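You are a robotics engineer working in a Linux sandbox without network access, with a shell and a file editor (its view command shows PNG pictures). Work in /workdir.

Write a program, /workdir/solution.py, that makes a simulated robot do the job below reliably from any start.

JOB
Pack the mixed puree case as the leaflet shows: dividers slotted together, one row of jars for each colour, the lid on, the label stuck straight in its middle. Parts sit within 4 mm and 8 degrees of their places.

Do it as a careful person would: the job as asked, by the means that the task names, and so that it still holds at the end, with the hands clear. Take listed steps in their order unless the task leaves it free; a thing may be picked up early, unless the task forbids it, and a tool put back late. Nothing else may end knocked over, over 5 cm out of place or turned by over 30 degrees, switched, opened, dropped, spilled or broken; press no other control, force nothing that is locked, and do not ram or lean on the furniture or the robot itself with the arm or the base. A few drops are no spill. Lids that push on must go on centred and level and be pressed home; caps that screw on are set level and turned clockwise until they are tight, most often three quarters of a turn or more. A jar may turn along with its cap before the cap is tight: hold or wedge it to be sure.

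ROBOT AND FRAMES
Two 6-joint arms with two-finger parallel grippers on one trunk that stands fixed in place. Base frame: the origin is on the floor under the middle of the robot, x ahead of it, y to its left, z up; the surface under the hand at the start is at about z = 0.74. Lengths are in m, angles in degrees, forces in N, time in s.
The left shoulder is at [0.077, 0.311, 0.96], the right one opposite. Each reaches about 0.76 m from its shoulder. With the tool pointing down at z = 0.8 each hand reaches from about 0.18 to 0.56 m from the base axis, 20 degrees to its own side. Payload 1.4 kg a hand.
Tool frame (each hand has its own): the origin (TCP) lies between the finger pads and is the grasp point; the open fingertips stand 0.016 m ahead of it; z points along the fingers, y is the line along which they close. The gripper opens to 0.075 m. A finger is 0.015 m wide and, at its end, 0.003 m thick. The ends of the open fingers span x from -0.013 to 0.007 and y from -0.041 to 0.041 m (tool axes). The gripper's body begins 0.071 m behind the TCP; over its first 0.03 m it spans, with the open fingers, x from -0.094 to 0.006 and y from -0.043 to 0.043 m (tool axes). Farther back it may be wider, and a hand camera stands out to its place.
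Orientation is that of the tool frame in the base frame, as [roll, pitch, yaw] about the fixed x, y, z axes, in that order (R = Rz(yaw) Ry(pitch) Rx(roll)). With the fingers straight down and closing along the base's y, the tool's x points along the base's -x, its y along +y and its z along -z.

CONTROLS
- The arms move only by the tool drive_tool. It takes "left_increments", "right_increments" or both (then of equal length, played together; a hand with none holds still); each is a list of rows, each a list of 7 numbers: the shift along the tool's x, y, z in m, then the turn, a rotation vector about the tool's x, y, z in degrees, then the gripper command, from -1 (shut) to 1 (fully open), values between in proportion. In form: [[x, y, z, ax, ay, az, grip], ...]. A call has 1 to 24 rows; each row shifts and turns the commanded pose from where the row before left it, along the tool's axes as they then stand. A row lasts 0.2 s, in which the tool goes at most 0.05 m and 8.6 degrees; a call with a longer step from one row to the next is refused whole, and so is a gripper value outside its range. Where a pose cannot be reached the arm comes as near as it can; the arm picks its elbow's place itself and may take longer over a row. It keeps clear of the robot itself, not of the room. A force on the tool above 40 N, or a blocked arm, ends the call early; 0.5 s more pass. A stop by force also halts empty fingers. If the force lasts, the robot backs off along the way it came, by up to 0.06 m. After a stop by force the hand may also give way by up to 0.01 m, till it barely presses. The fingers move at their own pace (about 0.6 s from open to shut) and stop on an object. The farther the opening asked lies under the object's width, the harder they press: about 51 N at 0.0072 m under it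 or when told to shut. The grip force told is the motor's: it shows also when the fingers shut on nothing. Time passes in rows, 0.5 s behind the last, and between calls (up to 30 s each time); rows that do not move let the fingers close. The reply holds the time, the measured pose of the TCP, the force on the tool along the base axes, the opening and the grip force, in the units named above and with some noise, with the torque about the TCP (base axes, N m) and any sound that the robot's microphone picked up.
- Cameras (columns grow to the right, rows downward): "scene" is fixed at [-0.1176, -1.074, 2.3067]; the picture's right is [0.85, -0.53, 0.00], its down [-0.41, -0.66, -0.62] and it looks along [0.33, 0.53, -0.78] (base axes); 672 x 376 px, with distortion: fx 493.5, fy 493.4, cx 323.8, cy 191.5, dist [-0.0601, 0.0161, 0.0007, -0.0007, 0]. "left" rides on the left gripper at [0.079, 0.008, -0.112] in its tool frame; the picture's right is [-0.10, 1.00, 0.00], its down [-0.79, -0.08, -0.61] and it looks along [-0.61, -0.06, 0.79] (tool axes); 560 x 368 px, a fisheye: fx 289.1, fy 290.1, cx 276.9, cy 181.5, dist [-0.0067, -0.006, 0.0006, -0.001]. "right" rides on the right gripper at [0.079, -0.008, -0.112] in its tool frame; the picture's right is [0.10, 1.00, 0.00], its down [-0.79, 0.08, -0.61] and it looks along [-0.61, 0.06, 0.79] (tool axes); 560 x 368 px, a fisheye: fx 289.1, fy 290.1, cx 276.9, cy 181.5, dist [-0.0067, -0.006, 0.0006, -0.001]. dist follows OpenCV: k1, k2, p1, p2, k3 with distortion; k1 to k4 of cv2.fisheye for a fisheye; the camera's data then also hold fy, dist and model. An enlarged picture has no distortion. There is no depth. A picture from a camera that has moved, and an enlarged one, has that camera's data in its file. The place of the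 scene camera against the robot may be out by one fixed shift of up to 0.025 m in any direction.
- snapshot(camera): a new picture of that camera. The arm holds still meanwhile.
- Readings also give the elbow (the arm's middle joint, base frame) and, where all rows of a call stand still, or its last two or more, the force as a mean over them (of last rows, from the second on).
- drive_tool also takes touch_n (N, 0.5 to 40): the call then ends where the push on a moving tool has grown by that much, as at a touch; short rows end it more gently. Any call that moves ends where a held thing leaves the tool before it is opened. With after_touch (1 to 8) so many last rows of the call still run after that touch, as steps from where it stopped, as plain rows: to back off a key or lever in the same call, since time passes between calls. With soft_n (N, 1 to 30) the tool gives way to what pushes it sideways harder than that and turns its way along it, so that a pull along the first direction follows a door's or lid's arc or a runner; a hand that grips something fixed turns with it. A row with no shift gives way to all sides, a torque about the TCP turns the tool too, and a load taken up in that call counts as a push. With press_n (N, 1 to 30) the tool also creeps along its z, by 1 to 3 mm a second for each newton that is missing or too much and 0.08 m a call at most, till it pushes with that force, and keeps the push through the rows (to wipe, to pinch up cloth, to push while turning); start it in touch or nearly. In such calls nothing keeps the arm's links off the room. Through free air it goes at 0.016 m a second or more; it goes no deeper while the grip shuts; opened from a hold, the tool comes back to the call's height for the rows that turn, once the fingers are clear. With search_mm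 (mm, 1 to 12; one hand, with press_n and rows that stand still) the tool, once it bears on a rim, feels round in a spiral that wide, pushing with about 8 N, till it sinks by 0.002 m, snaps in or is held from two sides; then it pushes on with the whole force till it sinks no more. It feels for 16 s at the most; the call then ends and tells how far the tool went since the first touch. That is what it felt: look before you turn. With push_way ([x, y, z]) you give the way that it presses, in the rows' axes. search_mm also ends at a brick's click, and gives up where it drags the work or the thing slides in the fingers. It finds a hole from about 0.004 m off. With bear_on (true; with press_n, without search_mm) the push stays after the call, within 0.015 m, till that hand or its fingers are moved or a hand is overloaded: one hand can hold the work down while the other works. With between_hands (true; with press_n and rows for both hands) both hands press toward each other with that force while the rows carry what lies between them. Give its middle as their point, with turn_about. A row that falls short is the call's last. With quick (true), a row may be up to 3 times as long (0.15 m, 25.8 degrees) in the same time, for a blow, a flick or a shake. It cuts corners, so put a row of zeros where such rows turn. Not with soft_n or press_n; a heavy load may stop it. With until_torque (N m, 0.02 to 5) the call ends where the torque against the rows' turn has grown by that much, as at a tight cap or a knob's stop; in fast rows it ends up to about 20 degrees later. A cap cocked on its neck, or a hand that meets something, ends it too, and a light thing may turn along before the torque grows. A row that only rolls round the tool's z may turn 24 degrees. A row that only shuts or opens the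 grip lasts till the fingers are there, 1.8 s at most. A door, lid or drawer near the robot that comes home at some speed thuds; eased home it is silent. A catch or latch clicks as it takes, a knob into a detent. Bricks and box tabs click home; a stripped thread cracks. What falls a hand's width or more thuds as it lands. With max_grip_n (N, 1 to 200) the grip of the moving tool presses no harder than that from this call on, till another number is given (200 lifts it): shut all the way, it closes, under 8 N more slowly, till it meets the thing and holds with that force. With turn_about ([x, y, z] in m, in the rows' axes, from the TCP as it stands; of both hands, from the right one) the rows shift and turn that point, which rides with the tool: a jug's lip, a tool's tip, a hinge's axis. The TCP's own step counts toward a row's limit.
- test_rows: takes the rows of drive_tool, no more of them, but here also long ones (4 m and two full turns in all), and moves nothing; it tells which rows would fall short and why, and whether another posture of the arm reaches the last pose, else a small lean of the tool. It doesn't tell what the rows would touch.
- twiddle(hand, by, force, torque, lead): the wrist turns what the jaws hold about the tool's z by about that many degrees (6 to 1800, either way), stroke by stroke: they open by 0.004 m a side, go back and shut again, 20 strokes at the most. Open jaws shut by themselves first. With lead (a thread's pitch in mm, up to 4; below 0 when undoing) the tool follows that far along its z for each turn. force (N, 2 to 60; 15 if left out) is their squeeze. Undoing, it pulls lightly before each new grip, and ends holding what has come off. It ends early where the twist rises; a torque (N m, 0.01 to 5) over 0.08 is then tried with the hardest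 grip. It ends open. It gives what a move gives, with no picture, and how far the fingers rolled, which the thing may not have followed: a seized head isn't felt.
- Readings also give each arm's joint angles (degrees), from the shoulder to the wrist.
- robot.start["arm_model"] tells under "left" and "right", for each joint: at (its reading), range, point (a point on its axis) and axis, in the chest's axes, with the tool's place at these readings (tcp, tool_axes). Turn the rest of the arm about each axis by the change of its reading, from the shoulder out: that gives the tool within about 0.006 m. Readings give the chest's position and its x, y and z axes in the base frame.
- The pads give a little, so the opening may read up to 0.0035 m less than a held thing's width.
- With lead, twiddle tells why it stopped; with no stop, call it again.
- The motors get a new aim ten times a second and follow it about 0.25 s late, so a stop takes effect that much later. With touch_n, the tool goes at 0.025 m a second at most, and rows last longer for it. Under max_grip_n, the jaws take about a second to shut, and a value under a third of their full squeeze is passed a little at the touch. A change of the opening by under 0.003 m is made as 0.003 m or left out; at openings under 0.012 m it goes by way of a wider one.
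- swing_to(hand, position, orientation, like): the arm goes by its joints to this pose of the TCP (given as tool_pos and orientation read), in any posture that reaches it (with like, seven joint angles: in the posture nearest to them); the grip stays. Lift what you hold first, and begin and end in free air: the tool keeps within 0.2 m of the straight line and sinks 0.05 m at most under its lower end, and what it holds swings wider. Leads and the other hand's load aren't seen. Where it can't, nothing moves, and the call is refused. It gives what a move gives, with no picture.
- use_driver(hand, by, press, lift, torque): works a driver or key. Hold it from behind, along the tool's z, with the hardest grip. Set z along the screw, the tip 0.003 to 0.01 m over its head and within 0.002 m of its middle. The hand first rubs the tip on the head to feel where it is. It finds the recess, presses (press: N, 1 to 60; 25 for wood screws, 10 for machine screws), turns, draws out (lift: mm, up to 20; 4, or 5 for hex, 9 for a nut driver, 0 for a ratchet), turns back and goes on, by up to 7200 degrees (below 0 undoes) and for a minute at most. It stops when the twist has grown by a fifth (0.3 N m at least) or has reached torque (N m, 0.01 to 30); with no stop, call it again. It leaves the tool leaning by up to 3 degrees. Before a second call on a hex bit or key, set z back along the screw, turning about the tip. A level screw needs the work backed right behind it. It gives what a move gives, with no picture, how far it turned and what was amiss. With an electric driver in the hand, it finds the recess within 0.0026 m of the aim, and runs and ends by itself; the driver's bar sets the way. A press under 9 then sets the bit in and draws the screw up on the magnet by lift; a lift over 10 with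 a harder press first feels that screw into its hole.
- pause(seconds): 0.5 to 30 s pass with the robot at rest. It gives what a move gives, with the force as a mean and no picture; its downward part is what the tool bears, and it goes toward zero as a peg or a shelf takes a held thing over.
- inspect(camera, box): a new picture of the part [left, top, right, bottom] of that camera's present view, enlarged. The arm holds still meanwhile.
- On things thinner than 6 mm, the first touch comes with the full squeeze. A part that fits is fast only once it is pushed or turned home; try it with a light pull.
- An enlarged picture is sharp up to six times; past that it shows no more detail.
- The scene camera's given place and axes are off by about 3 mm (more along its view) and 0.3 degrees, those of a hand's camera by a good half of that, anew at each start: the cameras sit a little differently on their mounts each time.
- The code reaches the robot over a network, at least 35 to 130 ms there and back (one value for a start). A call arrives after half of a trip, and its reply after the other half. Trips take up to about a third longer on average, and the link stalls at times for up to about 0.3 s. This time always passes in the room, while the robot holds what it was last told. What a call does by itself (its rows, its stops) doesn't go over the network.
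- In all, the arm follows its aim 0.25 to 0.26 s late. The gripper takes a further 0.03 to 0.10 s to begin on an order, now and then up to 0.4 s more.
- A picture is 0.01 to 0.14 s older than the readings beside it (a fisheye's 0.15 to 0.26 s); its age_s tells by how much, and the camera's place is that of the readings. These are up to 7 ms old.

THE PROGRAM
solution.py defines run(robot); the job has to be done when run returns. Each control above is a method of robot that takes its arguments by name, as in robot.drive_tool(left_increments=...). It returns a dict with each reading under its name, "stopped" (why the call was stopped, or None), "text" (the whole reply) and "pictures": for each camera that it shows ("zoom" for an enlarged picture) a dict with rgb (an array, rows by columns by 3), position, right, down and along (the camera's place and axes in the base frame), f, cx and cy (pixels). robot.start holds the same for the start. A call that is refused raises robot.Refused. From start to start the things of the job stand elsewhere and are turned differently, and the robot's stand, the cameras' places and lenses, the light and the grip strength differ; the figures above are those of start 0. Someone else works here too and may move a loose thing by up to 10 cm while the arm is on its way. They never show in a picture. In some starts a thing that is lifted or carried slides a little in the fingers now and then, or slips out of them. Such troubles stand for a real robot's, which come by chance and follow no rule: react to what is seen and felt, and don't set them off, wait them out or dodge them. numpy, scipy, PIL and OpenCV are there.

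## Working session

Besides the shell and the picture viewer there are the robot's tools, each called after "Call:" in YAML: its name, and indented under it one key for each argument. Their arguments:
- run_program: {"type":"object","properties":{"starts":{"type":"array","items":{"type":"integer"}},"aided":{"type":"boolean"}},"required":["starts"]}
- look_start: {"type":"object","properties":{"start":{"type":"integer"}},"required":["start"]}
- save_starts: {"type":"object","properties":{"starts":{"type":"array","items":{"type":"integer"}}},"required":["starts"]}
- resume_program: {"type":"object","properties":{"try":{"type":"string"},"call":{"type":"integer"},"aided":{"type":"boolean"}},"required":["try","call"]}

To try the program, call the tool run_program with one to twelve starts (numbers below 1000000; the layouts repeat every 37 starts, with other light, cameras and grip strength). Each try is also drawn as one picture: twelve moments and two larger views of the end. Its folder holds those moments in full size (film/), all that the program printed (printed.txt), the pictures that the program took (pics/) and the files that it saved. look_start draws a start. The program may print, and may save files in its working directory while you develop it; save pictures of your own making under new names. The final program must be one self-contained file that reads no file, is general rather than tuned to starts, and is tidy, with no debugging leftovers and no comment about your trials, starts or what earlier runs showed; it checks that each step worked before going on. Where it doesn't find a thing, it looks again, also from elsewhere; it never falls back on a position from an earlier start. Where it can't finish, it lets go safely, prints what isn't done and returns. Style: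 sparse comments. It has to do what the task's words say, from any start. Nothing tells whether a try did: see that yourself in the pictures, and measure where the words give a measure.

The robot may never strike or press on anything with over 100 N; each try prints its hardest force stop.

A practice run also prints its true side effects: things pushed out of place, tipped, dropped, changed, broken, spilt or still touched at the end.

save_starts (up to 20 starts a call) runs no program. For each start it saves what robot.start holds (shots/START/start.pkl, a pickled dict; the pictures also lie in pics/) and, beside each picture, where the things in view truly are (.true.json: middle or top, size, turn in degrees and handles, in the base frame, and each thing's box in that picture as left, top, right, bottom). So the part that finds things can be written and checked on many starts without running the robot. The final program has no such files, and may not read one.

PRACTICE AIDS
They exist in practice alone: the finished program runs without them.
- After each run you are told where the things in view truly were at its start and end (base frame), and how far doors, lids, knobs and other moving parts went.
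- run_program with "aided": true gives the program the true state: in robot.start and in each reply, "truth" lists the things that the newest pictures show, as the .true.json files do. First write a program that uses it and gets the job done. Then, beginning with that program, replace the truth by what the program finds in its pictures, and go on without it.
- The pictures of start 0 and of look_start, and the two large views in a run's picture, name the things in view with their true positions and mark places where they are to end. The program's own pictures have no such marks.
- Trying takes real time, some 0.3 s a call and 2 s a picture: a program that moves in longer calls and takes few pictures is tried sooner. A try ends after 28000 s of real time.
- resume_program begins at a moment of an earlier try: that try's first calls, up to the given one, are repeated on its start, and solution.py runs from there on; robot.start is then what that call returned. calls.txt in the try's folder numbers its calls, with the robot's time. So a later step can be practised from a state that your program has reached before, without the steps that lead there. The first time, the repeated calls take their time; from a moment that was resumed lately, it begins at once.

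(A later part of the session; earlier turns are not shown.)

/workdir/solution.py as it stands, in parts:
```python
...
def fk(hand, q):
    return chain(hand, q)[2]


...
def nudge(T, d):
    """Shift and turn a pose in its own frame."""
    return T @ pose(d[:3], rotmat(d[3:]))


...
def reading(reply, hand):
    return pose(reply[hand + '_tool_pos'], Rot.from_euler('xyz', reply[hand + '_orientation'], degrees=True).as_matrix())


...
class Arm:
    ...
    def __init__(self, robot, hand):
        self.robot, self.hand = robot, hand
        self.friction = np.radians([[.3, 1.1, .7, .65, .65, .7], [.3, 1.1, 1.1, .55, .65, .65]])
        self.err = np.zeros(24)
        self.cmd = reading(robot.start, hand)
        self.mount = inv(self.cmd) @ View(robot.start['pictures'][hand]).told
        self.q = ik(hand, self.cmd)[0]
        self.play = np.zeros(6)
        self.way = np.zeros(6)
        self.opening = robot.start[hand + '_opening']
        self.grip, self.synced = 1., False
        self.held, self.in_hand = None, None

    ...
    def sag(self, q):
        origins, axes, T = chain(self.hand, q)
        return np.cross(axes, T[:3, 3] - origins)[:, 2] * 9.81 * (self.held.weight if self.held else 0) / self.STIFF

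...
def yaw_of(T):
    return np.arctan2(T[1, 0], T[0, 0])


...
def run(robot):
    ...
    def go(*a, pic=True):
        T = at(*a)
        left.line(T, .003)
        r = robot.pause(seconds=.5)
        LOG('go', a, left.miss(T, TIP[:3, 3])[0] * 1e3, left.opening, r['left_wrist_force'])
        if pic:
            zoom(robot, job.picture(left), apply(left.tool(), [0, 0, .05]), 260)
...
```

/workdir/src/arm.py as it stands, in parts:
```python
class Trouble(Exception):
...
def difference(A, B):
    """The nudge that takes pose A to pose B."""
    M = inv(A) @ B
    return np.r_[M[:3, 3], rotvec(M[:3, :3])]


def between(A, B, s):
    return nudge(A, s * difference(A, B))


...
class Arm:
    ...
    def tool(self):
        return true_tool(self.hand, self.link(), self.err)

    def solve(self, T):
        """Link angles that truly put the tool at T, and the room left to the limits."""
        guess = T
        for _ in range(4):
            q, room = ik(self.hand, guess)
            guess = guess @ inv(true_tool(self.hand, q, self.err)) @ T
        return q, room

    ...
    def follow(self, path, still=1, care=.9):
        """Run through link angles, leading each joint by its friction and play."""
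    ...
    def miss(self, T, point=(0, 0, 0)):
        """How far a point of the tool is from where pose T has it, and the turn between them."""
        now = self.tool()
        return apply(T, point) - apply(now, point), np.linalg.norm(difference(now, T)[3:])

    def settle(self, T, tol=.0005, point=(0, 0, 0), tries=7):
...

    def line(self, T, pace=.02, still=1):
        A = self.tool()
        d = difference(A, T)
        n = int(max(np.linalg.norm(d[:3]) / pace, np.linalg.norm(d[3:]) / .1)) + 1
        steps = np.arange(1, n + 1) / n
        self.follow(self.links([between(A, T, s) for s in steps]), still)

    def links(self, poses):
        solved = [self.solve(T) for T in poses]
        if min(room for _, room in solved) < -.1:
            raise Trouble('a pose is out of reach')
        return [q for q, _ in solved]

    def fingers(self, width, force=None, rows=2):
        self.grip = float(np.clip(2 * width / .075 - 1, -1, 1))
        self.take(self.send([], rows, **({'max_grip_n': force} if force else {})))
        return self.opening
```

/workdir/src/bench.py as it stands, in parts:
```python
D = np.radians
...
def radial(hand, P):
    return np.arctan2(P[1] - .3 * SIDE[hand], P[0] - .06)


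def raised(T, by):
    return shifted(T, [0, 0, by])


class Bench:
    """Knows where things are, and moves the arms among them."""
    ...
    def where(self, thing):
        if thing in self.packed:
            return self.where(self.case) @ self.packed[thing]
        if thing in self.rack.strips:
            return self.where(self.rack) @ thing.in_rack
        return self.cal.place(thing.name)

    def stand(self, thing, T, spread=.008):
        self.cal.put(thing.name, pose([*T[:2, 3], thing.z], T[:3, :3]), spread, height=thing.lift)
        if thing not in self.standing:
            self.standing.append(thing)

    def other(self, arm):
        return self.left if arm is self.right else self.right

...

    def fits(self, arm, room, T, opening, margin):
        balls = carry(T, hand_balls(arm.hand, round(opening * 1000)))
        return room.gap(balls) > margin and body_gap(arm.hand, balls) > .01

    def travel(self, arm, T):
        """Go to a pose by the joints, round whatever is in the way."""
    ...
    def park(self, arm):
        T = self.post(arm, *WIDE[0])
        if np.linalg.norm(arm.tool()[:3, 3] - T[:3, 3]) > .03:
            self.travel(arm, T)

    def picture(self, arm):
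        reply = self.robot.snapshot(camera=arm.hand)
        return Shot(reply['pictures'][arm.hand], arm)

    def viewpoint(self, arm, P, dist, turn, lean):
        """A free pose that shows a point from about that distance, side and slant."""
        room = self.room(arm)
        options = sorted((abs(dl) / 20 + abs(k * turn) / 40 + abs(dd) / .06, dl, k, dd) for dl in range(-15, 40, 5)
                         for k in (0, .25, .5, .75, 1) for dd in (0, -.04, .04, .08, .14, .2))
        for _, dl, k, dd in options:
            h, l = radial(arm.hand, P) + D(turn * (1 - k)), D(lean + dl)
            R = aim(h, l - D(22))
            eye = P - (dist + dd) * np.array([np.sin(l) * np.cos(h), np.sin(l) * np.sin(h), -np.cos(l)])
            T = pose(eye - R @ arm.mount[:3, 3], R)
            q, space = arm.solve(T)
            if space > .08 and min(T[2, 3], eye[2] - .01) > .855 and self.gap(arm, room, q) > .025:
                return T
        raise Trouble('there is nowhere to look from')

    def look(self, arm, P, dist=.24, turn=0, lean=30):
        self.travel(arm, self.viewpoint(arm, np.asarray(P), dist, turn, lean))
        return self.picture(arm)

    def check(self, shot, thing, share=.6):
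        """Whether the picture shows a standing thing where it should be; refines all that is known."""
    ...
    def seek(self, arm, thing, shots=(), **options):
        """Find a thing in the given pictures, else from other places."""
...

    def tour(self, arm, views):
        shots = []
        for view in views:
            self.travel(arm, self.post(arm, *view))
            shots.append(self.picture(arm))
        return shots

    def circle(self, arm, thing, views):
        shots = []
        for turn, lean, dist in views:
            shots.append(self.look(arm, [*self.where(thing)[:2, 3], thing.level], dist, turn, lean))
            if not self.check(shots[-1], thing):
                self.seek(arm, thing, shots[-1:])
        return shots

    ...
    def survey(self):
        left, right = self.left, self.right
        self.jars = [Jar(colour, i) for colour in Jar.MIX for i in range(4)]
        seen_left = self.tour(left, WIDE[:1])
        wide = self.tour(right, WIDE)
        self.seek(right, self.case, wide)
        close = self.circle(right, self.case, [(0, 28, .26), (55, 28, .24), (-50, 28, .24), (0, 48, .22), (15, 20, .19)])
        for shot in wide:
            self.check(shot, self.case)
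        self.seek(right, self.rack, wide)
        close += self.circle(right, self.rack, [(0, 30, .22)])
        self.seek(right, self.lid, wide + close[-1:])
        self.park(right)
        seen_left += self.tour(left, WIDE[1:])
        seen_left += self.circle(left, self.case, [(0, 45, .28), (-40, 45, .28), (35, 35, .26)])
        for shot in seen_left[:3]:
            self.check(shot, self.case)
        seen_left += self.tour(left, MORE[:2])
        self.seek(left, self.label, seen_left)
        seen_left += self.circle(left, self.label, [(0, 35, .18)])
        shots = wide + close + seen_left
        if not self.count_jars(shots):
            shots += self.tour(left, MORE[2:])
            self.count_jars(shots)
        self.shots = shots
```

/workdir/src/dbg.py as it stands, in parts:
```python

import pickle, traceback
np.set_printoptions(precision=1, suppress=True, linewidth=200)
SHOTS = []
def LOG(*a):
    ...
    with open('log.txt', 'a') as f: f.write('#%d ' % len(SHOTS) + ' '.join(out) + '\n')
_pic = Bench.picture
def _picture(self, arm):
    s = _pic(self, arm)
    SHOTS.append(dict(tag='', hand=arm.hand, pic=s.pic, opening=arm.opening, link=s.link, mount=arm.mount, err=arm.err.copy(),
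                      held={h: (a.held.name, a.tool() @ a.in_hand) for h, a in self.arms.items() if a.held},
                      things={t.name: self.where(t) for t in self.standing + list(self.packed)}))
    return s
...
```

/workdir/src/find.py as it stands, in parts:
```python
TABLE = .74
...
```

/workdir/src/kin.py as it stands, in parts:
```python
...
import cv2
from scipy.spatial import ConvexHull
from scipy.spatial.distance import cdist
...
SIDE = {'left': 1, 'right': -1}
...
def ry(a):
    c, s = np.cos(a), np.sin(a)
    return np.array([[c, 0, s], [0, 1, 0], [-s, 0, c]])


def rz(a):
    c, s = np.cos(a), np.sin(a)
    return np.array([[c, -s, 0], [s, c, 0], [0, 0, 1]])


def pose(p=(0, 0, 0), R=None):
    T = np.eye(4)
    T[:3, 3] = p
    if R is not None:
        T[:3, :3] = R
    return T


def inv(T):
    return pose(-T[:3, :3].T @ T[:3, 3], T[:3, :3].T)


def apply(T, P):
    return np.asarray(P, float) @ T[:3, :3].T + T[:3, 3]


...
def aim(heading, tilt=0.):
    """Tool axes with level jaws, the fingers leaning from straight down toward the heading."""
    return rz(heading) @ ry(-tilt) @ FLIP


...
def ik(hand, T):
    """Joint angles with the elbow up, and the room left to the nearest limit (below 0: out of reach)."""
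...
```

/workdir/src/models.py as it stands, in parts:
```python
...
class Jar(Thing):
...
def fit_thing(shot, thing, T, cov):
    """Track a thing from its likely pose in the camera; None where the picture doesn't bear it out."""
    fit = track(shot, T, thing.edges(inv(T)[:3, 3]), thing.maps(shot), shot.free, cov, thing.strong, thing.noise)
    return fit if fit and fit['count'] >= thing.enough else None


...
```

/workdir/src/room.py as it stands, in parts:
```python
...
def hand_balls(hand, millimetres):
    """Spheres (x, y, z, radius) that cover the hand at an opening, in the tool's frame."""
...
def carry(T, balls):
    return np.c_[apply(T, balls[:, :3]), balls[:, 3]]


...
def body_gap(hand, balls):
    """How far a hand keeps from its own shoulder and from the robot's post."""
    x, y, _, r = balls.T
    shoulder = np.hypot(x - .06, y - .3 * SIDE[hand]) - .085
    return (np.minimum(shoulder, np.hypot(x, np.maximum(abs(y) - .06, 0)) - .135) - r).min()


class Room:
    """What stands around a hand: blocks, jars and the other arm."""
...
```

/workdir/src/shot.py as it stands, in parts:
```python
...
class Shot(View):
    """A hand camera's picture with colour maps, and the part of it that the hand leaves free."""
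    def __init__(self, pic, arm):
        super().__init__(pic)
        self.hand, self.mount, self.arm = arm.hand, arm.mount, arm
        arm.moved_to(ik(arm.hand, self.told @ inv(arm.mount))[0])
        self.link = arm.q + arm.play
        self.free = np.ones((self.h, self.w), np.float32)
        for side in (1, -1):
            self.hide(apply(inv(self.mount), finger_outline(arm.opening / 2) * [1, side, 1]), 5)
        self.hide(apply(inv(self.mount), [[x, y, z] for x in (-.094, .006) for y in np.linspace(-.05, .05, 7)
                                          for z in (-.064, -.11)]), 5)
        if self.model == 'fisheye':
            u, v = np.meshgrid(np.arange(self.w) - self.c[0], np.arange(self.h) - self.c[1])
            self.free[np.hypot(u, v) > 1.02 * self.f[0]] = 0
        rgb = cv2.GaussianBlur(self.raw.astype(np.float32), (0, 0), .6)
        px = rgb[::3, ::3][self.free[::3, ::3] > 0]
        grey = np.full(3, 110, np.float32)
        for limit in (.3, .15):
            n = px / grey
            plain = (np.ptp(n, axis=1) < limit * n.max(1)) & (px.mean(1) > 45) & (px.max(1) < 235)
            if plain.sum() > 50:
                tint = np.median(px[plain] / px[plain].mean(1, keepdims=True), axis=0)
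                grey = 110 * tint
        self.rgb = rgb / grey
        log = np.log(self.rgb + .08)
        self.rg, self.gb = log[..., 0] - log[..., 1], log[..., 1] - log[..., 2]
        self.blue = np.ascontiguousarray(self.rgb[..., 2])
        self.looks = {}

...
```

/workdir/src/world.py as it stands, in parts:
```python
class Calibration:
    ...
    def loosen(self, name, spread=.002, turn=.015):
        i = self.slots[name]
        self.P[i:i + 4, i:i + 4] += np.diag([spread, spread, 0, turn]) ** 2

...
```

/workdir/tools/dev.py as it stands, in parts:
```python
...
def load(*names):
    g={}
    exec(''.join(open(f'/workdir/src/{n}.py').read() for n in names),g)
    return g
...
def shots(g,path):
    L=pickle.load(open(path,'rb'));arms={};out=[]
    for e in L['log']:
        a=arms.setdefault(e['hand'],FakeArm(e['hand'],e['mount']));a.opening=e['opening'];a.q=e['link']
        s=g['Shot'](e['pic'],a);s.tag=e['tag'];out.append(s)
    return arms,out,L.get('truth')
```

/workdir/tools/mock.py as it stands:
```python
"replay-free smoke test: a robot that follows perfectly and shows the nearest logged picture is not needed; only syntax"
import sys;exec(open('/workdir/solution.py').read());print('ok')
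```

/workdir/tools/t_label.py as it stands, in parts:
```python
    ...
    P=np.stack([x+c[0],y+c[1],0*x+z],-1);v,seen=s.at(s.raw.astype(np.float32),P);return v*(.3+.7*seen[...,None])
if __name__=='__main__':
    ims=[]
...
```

View /tmp/m.png

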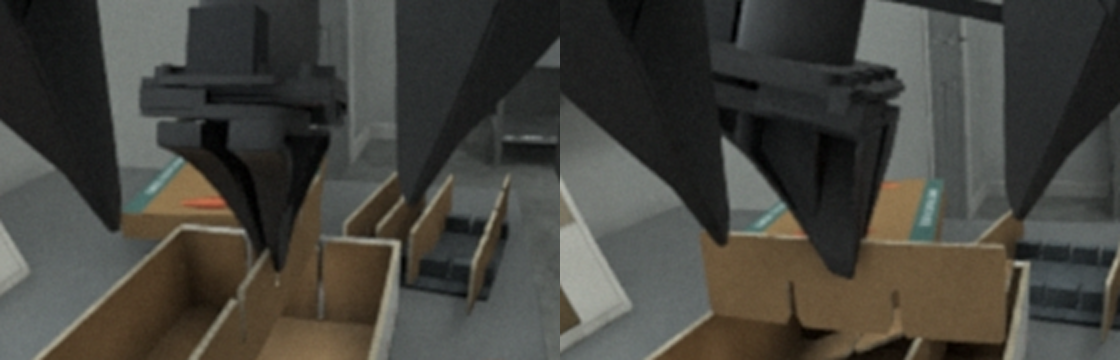

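```bash
cd /workdir && cat > src/strips.py <<'EOF'


TIP = pose([-.001, 0, .016])
HALF_TURN = pose(R=rz(np.pi))


class Dividers(Bench):
    """Takes the strips from their rack and slots them into the case."""

    def seat(self, strip):
        c = self.case
        if strip.long:
            return pose([0, (strip.index - .5) * c.PITCH, c.FLOOR + strip.h])
        return pose([(strip.index - 3) * c.PITCH, 0, c.FLOOR + strip.h], rz(np.pi / 2))

    def plan_strip(self, strip, case=None):
        """The hand's pose on the strip and the strip's pose in the case; None if it's out of reach."""
        arm = self.right
        start, end = self.where(strip), (self.where(self.case) if case is None else case) @ self.seat(strip)
        room = self.room(arm, [strip], alone=True)
        there = room if case is None else self.packed_room(case, self.strips[:strip.index])
        options = [(abs(tilt - 13) / 15 + back / .04, tilt, back) for tilt in range(0, 51, 5)
                   for back in ((.016, .0285, .04, .075) if strip.long else (.005, .057))]
        for _, tilt, back in sorted(options):
            G = pose([-back, 0, -.017], aim(0, D(tilt))) @ inv(TIP)
            picks = [F for F in (pose(), HALF_TURN) if self.reaches(arm, start @ F @ G, .085)
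                     and self.fits(arm, room, start @ F @ G, .02, .003)]
            puts = [F for F in (pose(), HALF_TURN) if picks and self.reaches(arm, end @ F @ G, .09)
                    and self.fits(arm, there, end @ F @ G, .012, .003)]
            if puts:
                A, B = [max(ways, key=lambda F: arm.solve(T @ F @ G)[1]) for ways, T in ((picks, start), (puts, end))]
                return A @ G, self.seat(strip) @ B @ A
        return None

    def packed_room(self, case, strips):
        blocks = [(case, s) for s in self.case.solids] + [(case @ self.seat(s), s.solids[0]) for s in strips]
        return Room(blocks, [], [])

    def fetch_strip(self, strip):
        arm = self.right
        arm.fingers(.075)
        self.confirm(arm, self.rack, self.look(arm, self.where(strip)[:3, 3], .2, 0, 28))
        plan = self.plan_strip(strip)
        if plan is None:
            raise Trouble(f'the place of the {strip.name} is out of reach')
        G, seat = plan
        arm.fingers(.02)
        self.travel(arm, raised(self.where(strip) @ G, .04))
        if not self.check(self.picture(arm), self.rack, .5):
            raise Trouble('the rack is not where it was')
        T = self.where(strip) @ G
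        arm.line(T, .008)
        arm.settle(T, .0012)
        if not .001 < arm.fingers(0, 50, 4) < .005:
            raise Trouble(f'the fingers missed the {strip.name}')
        self.take(arm, strip)
        self.rack.strips.remove(strip)
        self.picture(arm)
        arm.line(raised(arm.tool(), .075), .012)
        return seat

    def slot_strip(self, strip, seat):
        """Dip the near end in, move it to its wall, then level the strip and lower it."""
        arm, rim = self.right, self.case.H - self.case.FLOOR
        near = -np.sign(apply(inv(arm.in_hand), [0, 0, 1])[0] - apply(inv(arm.in_hand), [-1, 0, 1])[0]) * -1
        corner = pose([near * strip.a, 0, -strip.h])

        def goal(height, out=0., lean=0.):
            T = self.where(self.case) @ seat @ corner @ pose([near * out, 0, height], ry(near * lean))
            return T @ inv(corner) @ inv(arm.in_hand)
        lean = .014 / (2 * strip.a)
        self.travel(arm, goal(rim + .016, -.0015, lean))
        if not self.check(self.picture(arm), self.case, .5):
            raise Trouble('the case is not where it was')
        point = apply(arm.in_hand, corner[:3, 3])
        arm.line(goal(rim + .004, -.0015, lean), .004)
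        arm.settle(goal(rim + .004, -.0015, lean), .0012, point)
        LOG('hover', arm.miss(goal(rim + .004, -.0015, lean), point)[0] * 1e3)
        arm.through([goal(rim - .005, -.0015, lean), goal(rim - .007, .0025, lean), goal(rim - .011, .002)], .003)
        LOG('entered', arm.miss(goal(rim - .011, .002), point)[0] * 1e3)
        self.picture(arm)
        for height in (rim - .028, 0):
            arm.line(goal(height, .0005), .005)
            LOG('down', height, arm.miss(goal(height, .0005), point)[0] * 1e3)
            if arm.miss(goal(height))[0][2] < -.008:
                raise Trouble(f'the {strip.name} is caught on its way in')
        arm.fingers(.014)
        arm.held = None
        self.packed[strip] = seat
        self.cal.loosen('case')
        arm.line(raised(arm.tool(), .07), .012)

    def pack_strip(self, strip):
        self.slot_strip(strip, self.fetch_strip(strip))
        self.right.fingers(.075)
        self.confirm(self.right, self.case, self.look(self.right, self.where(self.case)[:3, 3] + [0, 0, .06], .22, 0, 25))
EOF
cat > src/jars.py <<'EOF'


PAD = pose([-.004, 0, .008])
TILTS = (16, 24, 32, 40, 48, 56, 64)
WIDE_JAWS, EASED_JAWS = .064, .049


def on_cap(P, heading, tilt):
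    """The hand's pose on the cap of a jar that stands at P."""
    return pose(np.add(P, [0, 0, .062]), aim(heading, D(tilt))) @ inv(PAD)


class Jars(Dividers):
    """Carries the jars into their cells, by way of the table where no one arm can."""

    def cells(self, colour):
        c = self.case
        row = self.far_side * (1 - list(Jar.MIX).index(colour))
        return [pose([(i - 1.5) * c.PITCH, row * c.PITCH, c.FLOOR]) for i in range(4)]

    def holds(self, arm, room, P, opening, drops=(0,), rise=.095):
        """For each tilt, the best way to hold a jar at P: its cost, heading and height."""
        ways = {}
        if np.hypot(P[0] - .06, P[1] - .3 * SIDE[arm.hand]) > .73:
            return ways
        for tilt in TILTS:
            for turn in range(-90, 91, 10):
                heading = radial(arm.hand, P) + D(turn)
                T = on_cap(P, heading, tilt)
                cost = abs(turn) / 90 + (tilt - 16) / 30
                if cost > ways.get(tilt, [9])[0] or not self.reaches(arm, T, rise):
                    continue
                for drop in drops:
                    gap = self.leeway(arm, room, raised(T, drop), opening)
                    if gap > .0008:
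                        total = cost + drop / .006 + .003 / gap
                        ways[tilt] = min(ways.get(tilt, (9,)), (total, heading, drop))
        return {tilt: way for tilt, way in ways.items() if len(way) == 3}

    def picks(self, jar, P=None):
        P = self.where(jar)[:3, 3] if P is None else P
        return {(arm, tilt): way for arm in self.arms.values()
                for tilt, way in self.holds(arm, self.room(arm, [jar], True), P, WIDE_JAWS + .004).items()}

    def puts(self, cell):
        P = (self.where(self.case) @ cell)[:3, 3]
        return {(arm, tilt): way for arm in self.arms.values()
                for tilt, way in self.holds(arm, self.room(arm, alone=True), P, EASED_JAWS, np.arange(0, .019, .003), .09).items()}

    def free_spots(self, jar):
        """Clear places on the table, well inside the ground that the job's things stood on."""
        room = self.room(self.left, [jar], True)
        hull = ConvexHull(self.ground).equations
        spots = [np.array([x, y, TABLE]) for x in np.arange(.25, self.where(self.case)[0, 3] + .03, .025)
                 for y in np.arange(-.25, .45, .025)]
        return [P for P in spots if (hull[:, :2] @ P[:2] + hull[:, 2]).max() < 0
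                and room.gap(np.array([[*P[:2], z, .0255] for z in (.75, .79)]), 0) > .035]

    def plan_detour(self, jar, picks, puts):
        """A spot where one hold can set the jar down and another can take it on."""
        def rough(P):
            return min(max(np.hypot(P[0] - .06, P[1] - .3 * SIDE[arm.hand]), .38) for arm, _ in picks) ** 2 + \
                min(max(np.hypot(P[0] - .06, P[1] - .3 * SIDE[arm.hand]), .38) for arm, _ in puts) ** 2
        plans = []
        for P in sorted(self.free_spots(jar), key=rough)[:40:2]:
            there = self.picks(jar, P)
            first, second = [[(ways[k][0] + there[k][0], k) for k in ways if k in there] for ways in (picks, puts)]
            if first and second:
                cost, key = min(first, key=lambda way: way[0])
                plans.append((cost + min(way[0] for way in second), key, P, there[key][1]))
            if len(plans) == 4:
                break
        return min(plans, key=lambda plan: plan[0])[1:] if plans else None

    def lift_jar(self, arm, jar, heading, tilt):
        self.park(self.other(arm))
        arm.fingers(WIDE_JAWS)
        self.travel(arm, raised(on_cap(self.where(jar)[:3, 3], heading, tilt), .05))
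        self.cal.loosen(jar.name)
        if not self.check(self.picture(arm), jar):
            raise Trouble(f'the {jar.name} is not where it was')
        T = on_cap(self.where(jar)[:3, 3], heading, tilt)
        arm.line(T, .008)
        LOG('on cap', arm.miss(T)[0] * 1e3)
        arm.settle(T, .0015)
        width = arm.fingers(0, 45, 4)
        LOG('width', width)
        if not .038 < width < .047:
            raise Trouble(f'the fingers missed the {jar.name}')
        self.take(arm, jar)
        self.standing.remove(jar)
        self.measure_held(self.picture(arm))
        arm.line(raised(arm.tool(), .09), .012)

    def measure_held(self, shot):
        arm, jar = shot.arm, shot.arm.held
        spread = np.diag([.003, .003, .003, .04, .04, .001]) ** 2
        fit = fit_thing(shot, jar, inv(arm.mount) @ arm.in_hand, spread)
        LOG('held', jar.name, fit)
        if fit and fit['share'] > .6:
            arm.in_hand = arm.mount @ fit['T']
        return bool(fit) and fit['share'] > .6

    def upright(self, arm, P, heading):
        """The hand's pose that has the held jar standing at P."""
        axis = arm.in_hand[:3, 2]
        tilt = np.arctan2(-axis[0], -axis[2])
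        R = aim(heading, tilt)
        return pose(P - R @ arm.in_hand[:3, 3], R)

    def cell_jar(self, arm, jar, cell, heading, drop):
        def goal(height):
            return self.upright(arm, (self.where(self.case) @ cell)[:3, 3] + [0, 0, height], heading)
        self.travel(arm, goal(.088))
        shot = self.picture(arm)
        self.measure_held(shot)
        if not self.check(shot, self.case, .5):
            raise Trouble('the case is not where it was')
        point = arm.in_hand[:3, 3]
        arm.line(goal(.076), .004)
        arm.settle(goal(.076), .0012, point)
        LOG('hover', arm.miss(goal(.076), point)[0] * 1e3)
        for height in (.035, drop):
            arm.line(goal(height), .005)
            LOG('down', height, arm.miss(goal(height), point)[0] * 1e3)
            if arm.miss(goal(height))[0][2] < -.008:
                raise Trouble(f'the {jar.name} is caught on its way in')
        self.let_go(arm, EASED_JAWS)
        self.packed[jar] = cell
        self.cal.loosen('case')
        arm.line(raised(arm.tool(), .06), .01)
        self.check(self.picture(arm), self.case, .5)

    def stand_jar(self, arm, jar, P, heading):
        self.travel(arm, self.upright(arm, P + [0, 0, .088], heading))
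        self.measure_held(self.picture(arm))
        arm.through([self.upright(arm, P + [0, 0, z], heading) for z in (.012, -.001)], .007)
        self.let_go(arm, WIDE_JAWS)
        self.stand(jar, pose(P))
        arm.line(raised(arm.tool(), .06), .01)
        if not self.check(self.picture(arm), jar):
            raise Trouble(f'the {jar.name} does not stand where it was put')

    def pack_jar(self, colour):
        """Bring one jar of a colour into its row, or a step nearer to it."""
        jars = [jar for jar in self.standing if isinstance(jar, Jar) and jar.colour == colour]
        cells = [c for c in self.cells(colour) if not any(np.allclose(c, T) for T in self.packed.values())]
        picks, puts = [self.picks(jar) for jar in jars], [self.puts(cell) for cell in cells]
        best = [[min(((a[k][0] + b[k][0], k) for k in a if k in b), key=lambda way: way[0], default=(15, None))
                 for b in puts] for a in picks]
        costs = np.array([[way[0] for way in row] for row in best])
        i, j = min(zip(*linear_sum_assignment(costs)), key=lambda pair: costs[pair] + 50 * (not picks[pair[0]]))
        key = best[i][j][1]
        if key:
            LOG('direct', jars[i].name, key[0].hand, key[1], picks[i][key], puts[j][key], cells[j][:2, 3] * 1e3)
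            self.lift_jar(key[0], jars[i], picks[i][key][1], key[1])
            self.cell_jar(key[0], jars[i], cells[j], *puts[j][key][1:])
            return
        plan = picks[i] and puts[j] and self.plan_detour(jars[i], picks[i], puts[j])
        if not plan:
            raise Trouble(f'there is no way to bring the {jars[i].name} to its cell')
        key, P, heading = plan
        LOG('detour', jars[i].name, key[0].hand, key[1], P * 1e3)
        self.lift_jar(key[0], jars[i], picks[i][key][1], key[1])
        self.stand_jar(key[0], jars[i], P, heading)
EOF
cat > src/x3.py <<'EOF'


def run(robot):
    job = Jars(robot)
    job.survey()
    job.park(job.left)
    for strip in job.strips:
        job.pack_strip(strip)
    for colour in Jar.MIX:
        for _ in range(10):
            if any(jar.colour == colour and jar not in job.packed for jar in job.jars):
                job.pack_jar(colour)
    job.park(job.left)
    job.right.fingers(.075)
    job.look(job.right, job.where(job.case)[:3, 3] + [0, 0, .05], .22, 0, 20)
EOF
python3 - <<'EOF'
def sub(f,a,b):
    s=open(f).read();assert a in s,(f,a);open(f,'w').write(s.replace(a,b,1))
sub('src/kin.py',"from scipy.spatial import ConvexHull","from scipy.optimize import linear_sum_assignment\nfrom scipy.spatial import ConvexHull")
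sub('src/strips.py',"near = -np.sign(apply(inv(arm.in_hand), [0, 0, 1])[0] - apply(inv(arm.in_hand), [-1, 0, 1])[0]) * -1","near = np.sign(arm.in_hand[0, 0])")
sub('src/arm.py','''    def line(self, T, pace=.02, still=1):
        A = self.tool()
        d = difference(A, T)
        n = int(max(np.linalg.norm(d[:3]) / pace, np.linalg.norm(d[3:]) / .1)) + 1
        steps = np.arange(1, n + 1) / n
        self.follow(self.links([between(A, T, s) for s in steps]), still)
''','''    def through(self, stops, pace=.02, still=1):
        """Go along straight lines, by about the pace in each row."""
        poses = []
        for A, B in zip([self.tool()] + stops, stops):
            d = difference(A, B)
            n = int(max(np.linalg.norm(d[:3]) / pace, np.linalg.norm(d[3:]) / min(.1, 6 * pace))) + 1
            poses += [between(A, B, (k + 1) / n) for k in range(n)]
        self.follow(self.links(poses), still)

    def line(self, T, pace=.02, still=1):
        self.through([T], pace, still)
''')
sub('src/bench.py','''    def fits(self, arm, room, T, opening, margin):
        balls = carry(T, hand_balls(arm.hand, round(opening * 1000)))
        return room.gap(balls) > margin and body_gap(arm.hand, balls) > .01
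''','''    def leeway(self, arm, room, T, opening):
        balls = carry(T, hand_balls(arm.hand, round(opening * 1000)))
        return min(room.gap(balls), body_gap(arm.hand, balls) - .005)

    def fits(self, arm, room, T, opening, margin):
        return self.leeway(arm, room, T, opening) > margin

    def reaches(self, arm, T, rise=0.):
        return ik(arm.hand, T)[1] > -.5 and all(arm.solve(raised(T, z))[1] > .06 for z in {0., rise})

    def take(self, arm, thing):
        arm.held, arm.in_hand = thing, inv(arm.tool()) @ self.where(thing)

    def let_go(self, arm, opening):
        arm.held = None
        arm.fingers(opening, rows=3)
''')
sub('src/bench.py','''    def tour(self''','''    def confirm(self, arm, thing, shot):
        if not self.check(shot, thing):
            self.seek(arm, thing, [shot])

    def tour(self''')
sub('src/bench.py','''            if not self.check(shots[-1], thing):
                self.seek(arm, thing, shots[-1:])
''','''            self.confirm(arm, thing, shots[-1])
''')
sub('src/bench.py','''        self.shots = shots
''','''        C = self.where(self.case)
        self.far_side = np.sign(C[0, 1] + .3 * C[1, 1])
        self.ground = np.array([self.where(t)[:2, 3] for t in self.standing])
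''')
sub('src/shot.py',"        if self.model == 'fisheye':\n            u, v","        self.clear = self.free.copy()\n        if self.model == 'fisheye':\n            u, v")
sub('src/shot.py',"        self.clear = self.free.copy()\n","")
s=open('src/dbg.py').read()
s=s.replace("""_pic = Bench.picture
def _picture(self, arm):
    s = _pic(self, arm)
""","""def _picture(self, arm):
    reply = self.robot.snapshot(camera=arm.hand)
    s = Shot(reply['pictures'][arm.hand], arm)
""").replace("tag='', hand","tag='', truth=reply.get('truth'), tool=arm.tool(), clock=reply['clock'], in_hand=arm.in_hand, hand")
open('src/dbg.py','w').write(s)
EOF
echo 'cd /workdir; tools/build.sh kin view track shot arm world find models room bench strips jars "$@" dbg && python3 tools/mock.py' > tools/b.sh; chmod +x tools/b.sh; tools/b.sh x3
```

```text
ok
```

Call:
run_program:
  starts: [0,14]
  aided: true

```text
start 0: the program ran to its end; ended at 3 s after 3 calls; force stops 0; side effects: none; picture: runs/025_start0/film.png
truly, at the start (base frame, m): puree case middle [0.484, -0.066, 0.777], turned -89.0 degrees; long divider strip middle [0.332, -0.307, 0.772], turned -94.0 degrees; long divider strip middle [0.362, -0.308, 0.772], turned -94.0 degrees; short divider strip middle [0.391, -0.31, 0.773], turned -94.0 degrees; short divider strip middle [0.421, -0.312, 0.773], turned -94.0 degrees; short divider strip middle [0.451, -0.314, 0.773], turned -94.0 degrees; puree jar middle [0.385, 0.372, 0.774], turned 77.0 degrees; puree jar middle [0.639, 0.192, 0.774], turned -55.0 degrees; puree jar middle [0.348, 0.119, 0.774], turned -125.0 degrees; puree jar middle [0.454, 0.104, 0.774], turned -73.0 degrees; puree jar middle [0.472, 0.402, 0.774], turned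 -42.0 degrees; puree jar middle [0.552, 0.262, 0.774], turned 167.0 degrees; puree jar middle [0.44, 0.272, 0.774], turned 44.0 degrees; puree jar middle [0.544, 0.172, 0.774], turned -94.0 degrees; puree jar middle [0.581, 0.363, 0.774], turned 158.0 degrees; puree jar middle [0.357, 0.259, 0.774], turned 7.0 degrees
truly, at the end (base frame, m): puree case middle [0.484, -0.066, 0.777], turned -89.0 degrees; long divider strip middle [0.332, -0.307, 0.772], turned -94.0 degrees; long divider strip middle [0.362, -0.308, 0.772], turned -94.0 degrees; short divider strip middle [0.391, -0.31, 0.773], turned -94.0 degrees; short divider strip middle [0.421, -0.312, 0.773], turned -94.0 degrees; short divider strip middle [0.451, -0.314, 0.773], turned -94.0 degrees; puree jar middle [0.385, 0.372, 0.774], turned 77.0 degrees; puree jar middle [0.639, 0.192, 0.774], turned -55.0 degrees; puree jar middle [0.348, 0.119, 0.774], turned -125.0 degrees; puree jar middle [0.454, 0.104, 0.774], turned -73.0 degrees; puree jar middle [0.472, 0.402, 0.774], turned -42.0 degrees; puree jar middle [0.552, 0.262, 0.774], turned 167.0 degrees; puree jar middle [0.44, 0.272, 0.774], turned 44.0 degrees; puree jar middle [0.544, 0.172, 0.774], turned -94.0 degrees; puree jar middle [0.581, 0.363, 0.774], turned 158.0 degrees; puree jar middle [0.357, 0.259, 0.774], turned 7.0 degrees
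KeyError: 'clock'

start 14: the program ran to its end; ended at 5 s after 3 calls; force stops 0; side effects: none; picture: runs/025_start14/film.png
truly, at the start (base frame, m): puree case middle [0.401, -0.051, 0.777], turned -88.0 degrees; long divider strip middle [0.24, -0.299, 0.772], turned -100.0 degrees; long divider strip middle [0.269, -0.304, 0.772], turned -100.0 degrees; short divider strip middle [0.299, -0.309, 0.773], turned -100.0 degrees; short divider strip middle [0.328, -0.315, 0.773], turned -100.0 degrees; short divider strip middle [0.358, -0.32, 0.773], turned -100.0 degrees; puree jar middle [0.432, 0.235, 0.774], turned -135.0 degrees; puree jar middle [0.337, 0.394, 0.774], turned -156.0 degrees; puree jar middle [0.287, 0.53, 0.774], turned -69.0 degrees; puree jar middle [0.248, -0.021, 0.774], turned 36.0 degrees; puree jar middle [0.393, 0.506, 0.774], turned 81.0 degrees; puree jar middle [0.605, 0.104, 0.774], turned -173.0 degrees; puree jar middle [0.342, 0.314, 0.774], turned 10.0 degrees; puree jar middle [0.272, 0.166, 0.774], turned -146.0 degrees; puree jar middle [0.447, 0.347, 0.774], turned 121.0 degrees; puree jar middle [0.487, 0.491, 0.774], turned 0.0 degrees
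truly, at the end (base frame, m): puree case middle [0.401, -0.051, 0.777], turned -88.0 degrees; long divider strip middle [0.24, -0.299, 0.772], turned -100.0 degrees; long divider strip middle [0.269, -0.304, 0.772], turned -100.0 degrees; short divider strip middle [0.299, -0.309, 0.773], turned -100.0 degrees; short divider strip middle [0.328, -0.315, 0.773], turned -100.0 degrees; short divider strip middle [0.358, -0.32, 0.773], turned -100.0 degrees; puree jar middle [0.432, 0.235, 0.774], turned -135.0 degrees; puree jar middle [0.337, 0.394, 0.774], turned -156.0 degrees; puree jar middle [0.287, 0.53, 0.774], turned -69.0 degrees; puree jar middle [0.248, -0.021, 0.774], turned 36.0 degrees; puree jar middle [0.393, 0.506, 0.774], turned 81.0 degrees; puree jar middle [0.605, 0.104, 0.774], turned -173.0 degrees; puree jar middle [0.342, 0.314, 0.774], turned 10.0 degrees; puree jar middle [0.272, 0.166, 0.774], turned -146.0 degrees; puree jar middle [0.447, 0.347, 0.774], turned 121.0 degrees; puree jar middle [0.487, 0.491, 0.774], turned 0.0 degrees
KeyError: 'clock'
```

```bash
cd /workdir && sed -i "s/clock=reply\['clock'\], //" src/dbg.py && cat > tools/sim.py <<'EOF'
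"""offline kinematic mock: python3 tools/sim.py [-v] starts...  (runs solution.py w/o dbg, perception bypassed)"""
import sys,json,pickle,traceback,time,os
import numpy as np
np.set_printoptions(precision=1,suppress=True,linewidth=200)
src=open('/workdir/solution.py').read().split('\nimport pickle, traceback')[0]
verbose='-v' in sys.argv
g={'LOG':(lambda *a:print('  ',*[('%.4g'%x if isinstance(x,float) else x) for x in a]) if verbose else None)}
exec(compile(src,'solution.py','exec'),g);globals().update({k:v for k,v in g.items() if not k.startswith('__')})
class Refused(Exception): pass
class Fake:
    Refused=Refused
    def __init__(s,start):
        s.start=pickle.load(open(f'/workdir/shots/{start}/start.pkl','rb'))
        s.cmd={h:reading(s.start,h) for h in SIDE};s.q={h:ik(h,s.cmd[h])[0] for h in SIDE};s.open={h:.075 for h in SIDE};s.calls=0;s.rows=0;s.pics=0;s.worst=[]
    def reply(s):
        r={'stopped':None,'text':''}
        for h in SIDE:
            T=fk(h,s.q[h]);r[h+'_tool_pos']=T[:3,3];r[h+'_orientation']=Rot.from_matrix(T[:3,:3]).as_euler('xyz',degrees=True);r[h+'_opening']=s.open[h];r[h+'_wrist_force']=[0,0,0]
        s.calls+=1;return r
    def drive_tool(s,left_increments=None,right_increments=None,**o):
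        for h,rows in (('left',left_increments),('right',right_increments)):
            if not rows: continue
            assert 1<=len(rows)<=24
            arm=s.job.arms[h]
            for r in rows:
                assert np.linalg.norm(r[:3])<=.05 and np.linalg.norm(r[3:6])<=8.6 and -1<=r[6]<=1,r
                s.cmd[h]=nudge(s.cmd[h],np.r_[r[:3],np.radians(r[3:6])]);qc=ik(h,s.cmd[h])[0];qc=qc-arm.sag(qc)
                f=np.radians([[.3,1.1,.7,.65,.65,.7],[.3,1.1,1.1,.55,.65,.65]])
                s.q[h]=np.clip(s.q[h],qc-f[0],qc+f[1]);s.rows+=1
                want=(r[6]+1)/2*.075
                s.open[h]=max(want,s.width(h) if want<.001 else 0)
        return s.reply()
    def width(s,h):
        arm=s.job.arms[h]
        if arm.held: t=arm.held
        else:
            P=apply(fk(h,s.q[h]),[0,0,.012]);things=s.job.standing+s.job.rack.strips+list(s.job.packed)
            def dist(t):
                p=apply(inv(s.job.where(t)),P);return min(np.linalg.norm(np.maximum(abs(p-c)-hh,0)) for c,hh in t.solids)
            t=min(things,key=dist)
            if dist(t)>.006: return 0.
        return {Strip:.0023,Jar:.042,Lid:.026,Label:.0001,Case:.007,Rack:.01}[type(t)]
    def swing_to(s,hand,position,orientation):
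        s.cmd[hand]=pose(position,Rot.from_euler('xyz',orientation,degrees=True).as_matrix());return s.reply()
    def pause(s,seconds): return s.reply()
class Pic:
    def __init__(s,arm): s.arm,s.hand=arm,arm.hand;s.C=arm.tool()@arm.mount
    def camera(s): return s.C
def layout(start):
    real=f'/workdir/layouts/{start%37}.pkl'
    if os.path.exists(real): return pickle.load(open(real,'rb'))
    t=json.load(open(f'/workdir/shots/{start}/pics/000_scene.true.json'));t=t if isinstance(t,list) else t['things']
    P=lambda k,z=.74:pose([*k['centre'][:2],z],rz(np.radians(k['yaw'])));rng=np.random.default_rng(start)
    L={'case':P(t[0]),'rack':P(t[3])};c,r=L['case'][:3,3],L['rack'][:3,3]
    L['lid']=pose([r[0]+.225,min(r[1]-.06,c[1]-.3),.7965],rz(np.radians(rng.uniform(80,100))))
    jars=[np.array(k['centre'][:2]) for k in t[6:]]
    for _ in range(999):
        p=np.array([c[0]+rng.uniform(.13,.22),c[1]+rng.uniform(.34,.45)])
        if all(np.linalg.norm(p+[.02,0]-j)>.11 for j in jars): break
    L['label']=pose([*p,.815],rz(np.radians(rng.uniform(-100,-80))))
    while len(jars)<12:
        p=c[:2]+rng.uniform([-.17,-.2],[.15,.5])
        if all(np.linalg.norm(p-j)>.09 for j in jars) and all((abs(apply(inv(L[k]),[*p,0])[:2])>m).any() for k,m in (('case',[.165,.133]),('rack',[.16,.12]),('lid',[.17,.14]),('label',[.1,.13]))): jars.append(p)
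    for i,k in enumerate(rng.permutation(12)): L[f'{list(Jar.MIX)[i//4]} jar {i%4+1}']=pose([*jars[k],.74])
    return L
def simulate(start):
    robot=Fake(start);L=layout(start)
    init=Bench.__init__
    def new(self,r): init(self,r);r.job=self
    def picture(self,arm): robot.pics+=1;return Pic(arm)
    def spot(self,thing,shots,**o):
        if thing not in self.standing: self.stand(thing,L[thing.name])
        return True
    def count(self,shots,*a,**o):
        for j in self.jars:
            if j not in self.standing and j not in self.packed: self.stand(j,L[j.name])
        return True
    Bench.__init__,Bench.picture,Bench.check,Bench.spot,Bench.count_jars=new,picture,lambda *a,**k:True,spot,count
    if os.path.exists('/workdir/tools/stubs.py'): exec(open('/workdir/tools/stubs.py').read(),g)
    t=time.time();log=[];old=g['LOG'];g['LOG']=lambda *a:(log.append(a),old(*a))
    try: g['run'](robot);out='ok'
    except Exception as e: out=traceback.format_exc()[-900:] if verbose or not isinstance(e,Trouble) else repr(e)+' '+'>'.join(f.name for f in traceback.extract_tb(e.__traceback__)[2:])
    Bench.__init__=init;g['LOG']=old
    drops=[round(a[5][2]*1e3) for a in log if a[0]=='direct']
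    print(start,np.round(L['case'][:2,3]*1e3),round(np.degrees(yaw_of(L['case']))),out,'| calls',robot.calls,'pics',robot.pics,'detours',sum(a[0]=='detour' for a in log),'drops',drops,*[a[1:] for a in log if a[0]=='note'],'%.0fs'%(time.time()-t),flush=True)
if __name__=='__main__':
    for s in [int(a) for a in sys.argv[1:] if a!='-v']: simulate(s)
EOF
tools/b.sh x3; OMP_NUM_THREADS=1 python3 tools/sim.py -v 0 2>&1 | grep -vE "hover|down|on cap|width|entered" | tail -30
```

```text
ok
   direct purple jar 1 left 32 (np.float64(0.6068800558772794), np.float64(0.24269295282170114), 0) (np.float64(1.8463898733260926), np.float64(-0.6109547275339966), np.float64(0.003)) [-28.5  57. ]
0 [484. -66.] -89 n pack_jar
    self.lift_jar(key[0], jars[i], picks[i][key][1], key[1])
    ~~~~~~~~~~~~~^^^^^^^^^^^^^^^^^^^^^^^^^^^^^^^^^^^^^^^^^^^
  File "solution.py", line 1341, in lift_jar
    self.measure_held(self.picture(arm))
    ~~~~~~~~~~~~~~~~~^^^^^^^^^^^^^^^^^^^
  File "solution.py", line 1347, in measure_held
    fit = fit_thing(shot, jar, inv(arm.mount) @ arm.in_hand, spread)
  File "solution.py", line 824, in fit_thing
    fit = track(shot, T, thing.edges(inv(T)[:3, 3]), thing.maps(shot), shot.free, cov, thing.strong, thing.noise)
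                                                     ~~~~~~~~~~^^^^^^
  File "solution.py", line 780, in maps
    return [mix(shot, weights) for weights in self.MIX[self.colour]]
            ~~~^^^^^^^^^^^^^^^
  File "solution.py", line 677, in mix
    return shot.rgb @ np.float32(weights)
           ^^^^^^^^
AttributeError: 'Pic' object has no attribute 'rgb'
 | calls 113 pics 50 detours 0 drops [3] 5s
```

```bash
cd /workdir && cat > tools/stubs.py <<'EOF'
Jars.measure_held = lambda self, shot: True
EOF
cat > tools/simall.sh <<'EOF'
cd /workdir; export OMP_NUM_THREADS=1 OPENBLAS_NUM_THREADS=1
python3 tools/sim.py 0 1 2 3 4 5 6 7 8 9 > /tmp/s1.txt 2>&1 &
python3 tools/sim.py 10 11 12 13 14 15 16 17 18 19 > /tmp/s2.txt 2>&1; wait; cat /tmp/s1.txt /tmp/s2.txt | cut -c1-${1:-230}
EOF
chmod +x tools/simall.sh; tools/simall.sh
```

```text
0 [484. -66.] -89 ok | calls 254 pics 97 detours 0 drops [3, 3, 3, 6, 0, 0, 0, 0, 3, 3, 15, 15] 35s
1 [ 477. -153.] 179 ok | calls 257 pics 97 detours 0 drops [3, 6, 6, 18, 3, 0, 0, 3, 3, 0, 3, 15] 33s
2 [474. -23.] -94 ok | calls 252 pics 97 detours 0 drops [3, 0, 0, 3, 0, 0, 0, 3, 3, 3, 15, 18] 35s
3 [563. -67.] -2 Trouble('the place of the short strip 2 is out of reach') pack_strip>fetch_strip | calls 76 pics 37 detours 0 drops [] 1s
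4 [414. -52.] 97 ok | calls 250 pics 97 detours 0 drops [3, 3, 0, 3, 0, 0, 0, 0, 3, 3, 15, 15] 41s
5 [499. -73.] -89 ok | calls 254 pics 97 detours 0 drops [0, 0, 3, 9, 0, 0, 3, 3, 3, 3, 18, 18] 34s
6 [447. -78.] -84 ok | calls 254 pics 97 detours 0 drops [3, 3, 15, 0, 0, 0, 0, 0, 3, 3, 15, 18] 38s
7 [356. -59.] -176 Trouble('there is no free way for the arm') pack_jar>cell_jar>travel | calls 159 pics 66 detours 0 drops [3, 3, 3, 15, 0] 22s
8 [393. -30.] 162 ok | calls 248 pics 97 detours 0 drops [3, 3, 0, 18, 0, 0, 0, 0, 3, 3, 15, 3] 42s
9 [450. -73.] 179 ok | calls 249 pics 97 detours 0 drops [3, 3, 6, 18, 0, 0, 0, 3, 3, 0, 18, 6] 39s
10 [ 467. -206.] -86 ok | calls 253 pics 97 detours 0 drops [3, 0, 0, 0, 3, 0, 0, 3, 3, 6, 15, 18] 31s
11 [ 537. -153.] -96 ok | calls 250 pics 97 detours 0 drops [3, 6, 15, 12, 0, 3, 3, 6, 3, 3, 18, 15] 28s
12 [456. -92.] -95 ok | calls 255 pics 97 detours 0 drops [0, 3, 0, 0, 0, 0, 0, 0, 3, 3, 9, 18] 37s
13 [ 584. -188.] -97 Trouble('the place of the long strip 2 is out of reach') pack_strip>fetch_strip | calls 44 pics 25 detours 0 drops [] 1s
14 [401. -51.] -88 Trouble('there is nowhere to look from') pack_strip>fetch_strip>look>viewpoint | calls 26 pics 18 detours 0 drops [] 1s
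15 [ 547. -121.] -93 Trouble('there is no way to bring the purple jar 3 to its cell') pack_jar | calls 142 pics 60 detours 0 drops [3, 9, 15] 7s
16 [ 499. -128.] -86 ok | calls 252 pics 97 detours 0 drops [0, 0, 6, 6, 0, 0, 0, 0, 3, 3, 18, 15] 32s
17 [ 452. -128.] -92 ok | calls 253 pics 97 detours 0 drops [3, 0, 9, 3, 0, 0, 3, 0, 3, 3, 18, 15] 37s
18 [446. -48.] 176 ok | calls 248 pics 97 detours 0 drops [3, 3, 3, 18, 0, 0, 0, 0, 3, 0, 3, 15] 38s
19 [ 505. -121.] 177 ok | calls 255 pics 97 detours 0 drops [0, 3, 6, 18, 0, 0, 3, 3, 3, 0, 0, 18] 32s
```

```bash
cd /workdir && python3 - <<'EOF'
def sub(f,a,b):
    s=open(f).read();assert a in s,(f,a);open(f,'w').write(s.replace(a,b,1))
sub('src/jars.py',"[0, 0, .062]","[0, 0, .0645]")
sub('src/jars.py',"EASED_JAWS = .064, .049","EASED_JAWS = .064, .048")
sub('src/jars.py',"P, EASED_JAWS, np.arange","P, EASED_JAWS - .002, np.arange")
sub('src/jars.py',"TILTS = (16,","TILTS = (8, 16,")
sub('src/jars.py',"(tilt - 16) / 30","abs(tilt - 16) / 30")
sub('src/bench.py',"""        options = sorted((abs(dl) / 20 + abs(k * turn) / 40 + abs(dd) / .06, dl, k, dd) for dl in range(-15, 40, 5)
                         for k in (0, .25, .5, .75, 1) for dd in (0, -.04, .04, .08, .14, .2))
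        for _, dl, k, dd in options:
            h, l = radial(arm.hand, P) + D(turn * (1 - k)), D(lean + dl)
""","""        options = sorted((abs(dl) / 20 + abs(dt) / 40 + abs(dd) / .06, dl, dt, dd) for dl in range(-25, 45, 5)
                         for dt in range(-90, 91, 15) for dd in (0, -.04, .04, .08, .14, .2))
        for _, dl, dt, dd in options:
            h, l = radial(arm.hand, P) + D(turn + dt), D(lean + dl)
""")
sub('src/bench.py',"""            q, space = arm.solve(T)
            if space > .08 and min(T[2, 3], eye[2] - .01) > .855 and self.gap(arm, room, q) > .025:
""","""            if min(T[2, 3], eye[2] - .01) > .855 and self.reaches(arm, T) and self.gap(arm, room, arm.solve(T)[0]) > .025:
""")
EOF
tools/b.sh x3;  OMP_NUM_THREADS=1 python3 tools/sim.py 14 16
```

```text
ok
14 [401. -51.] -88 ok | calls 254 pics 97 detours 0 drops [0, 0, 0, 0, 0, 0, 0, 0, 0, 0, 6, 3] 48s
16 [ 499. -128.] -86 ok | calls 253 pics 97 detours 0 drops [0, 0, 3, 3, 0, 0, 0, 0, 0, 3, 15, 15] 35s
```

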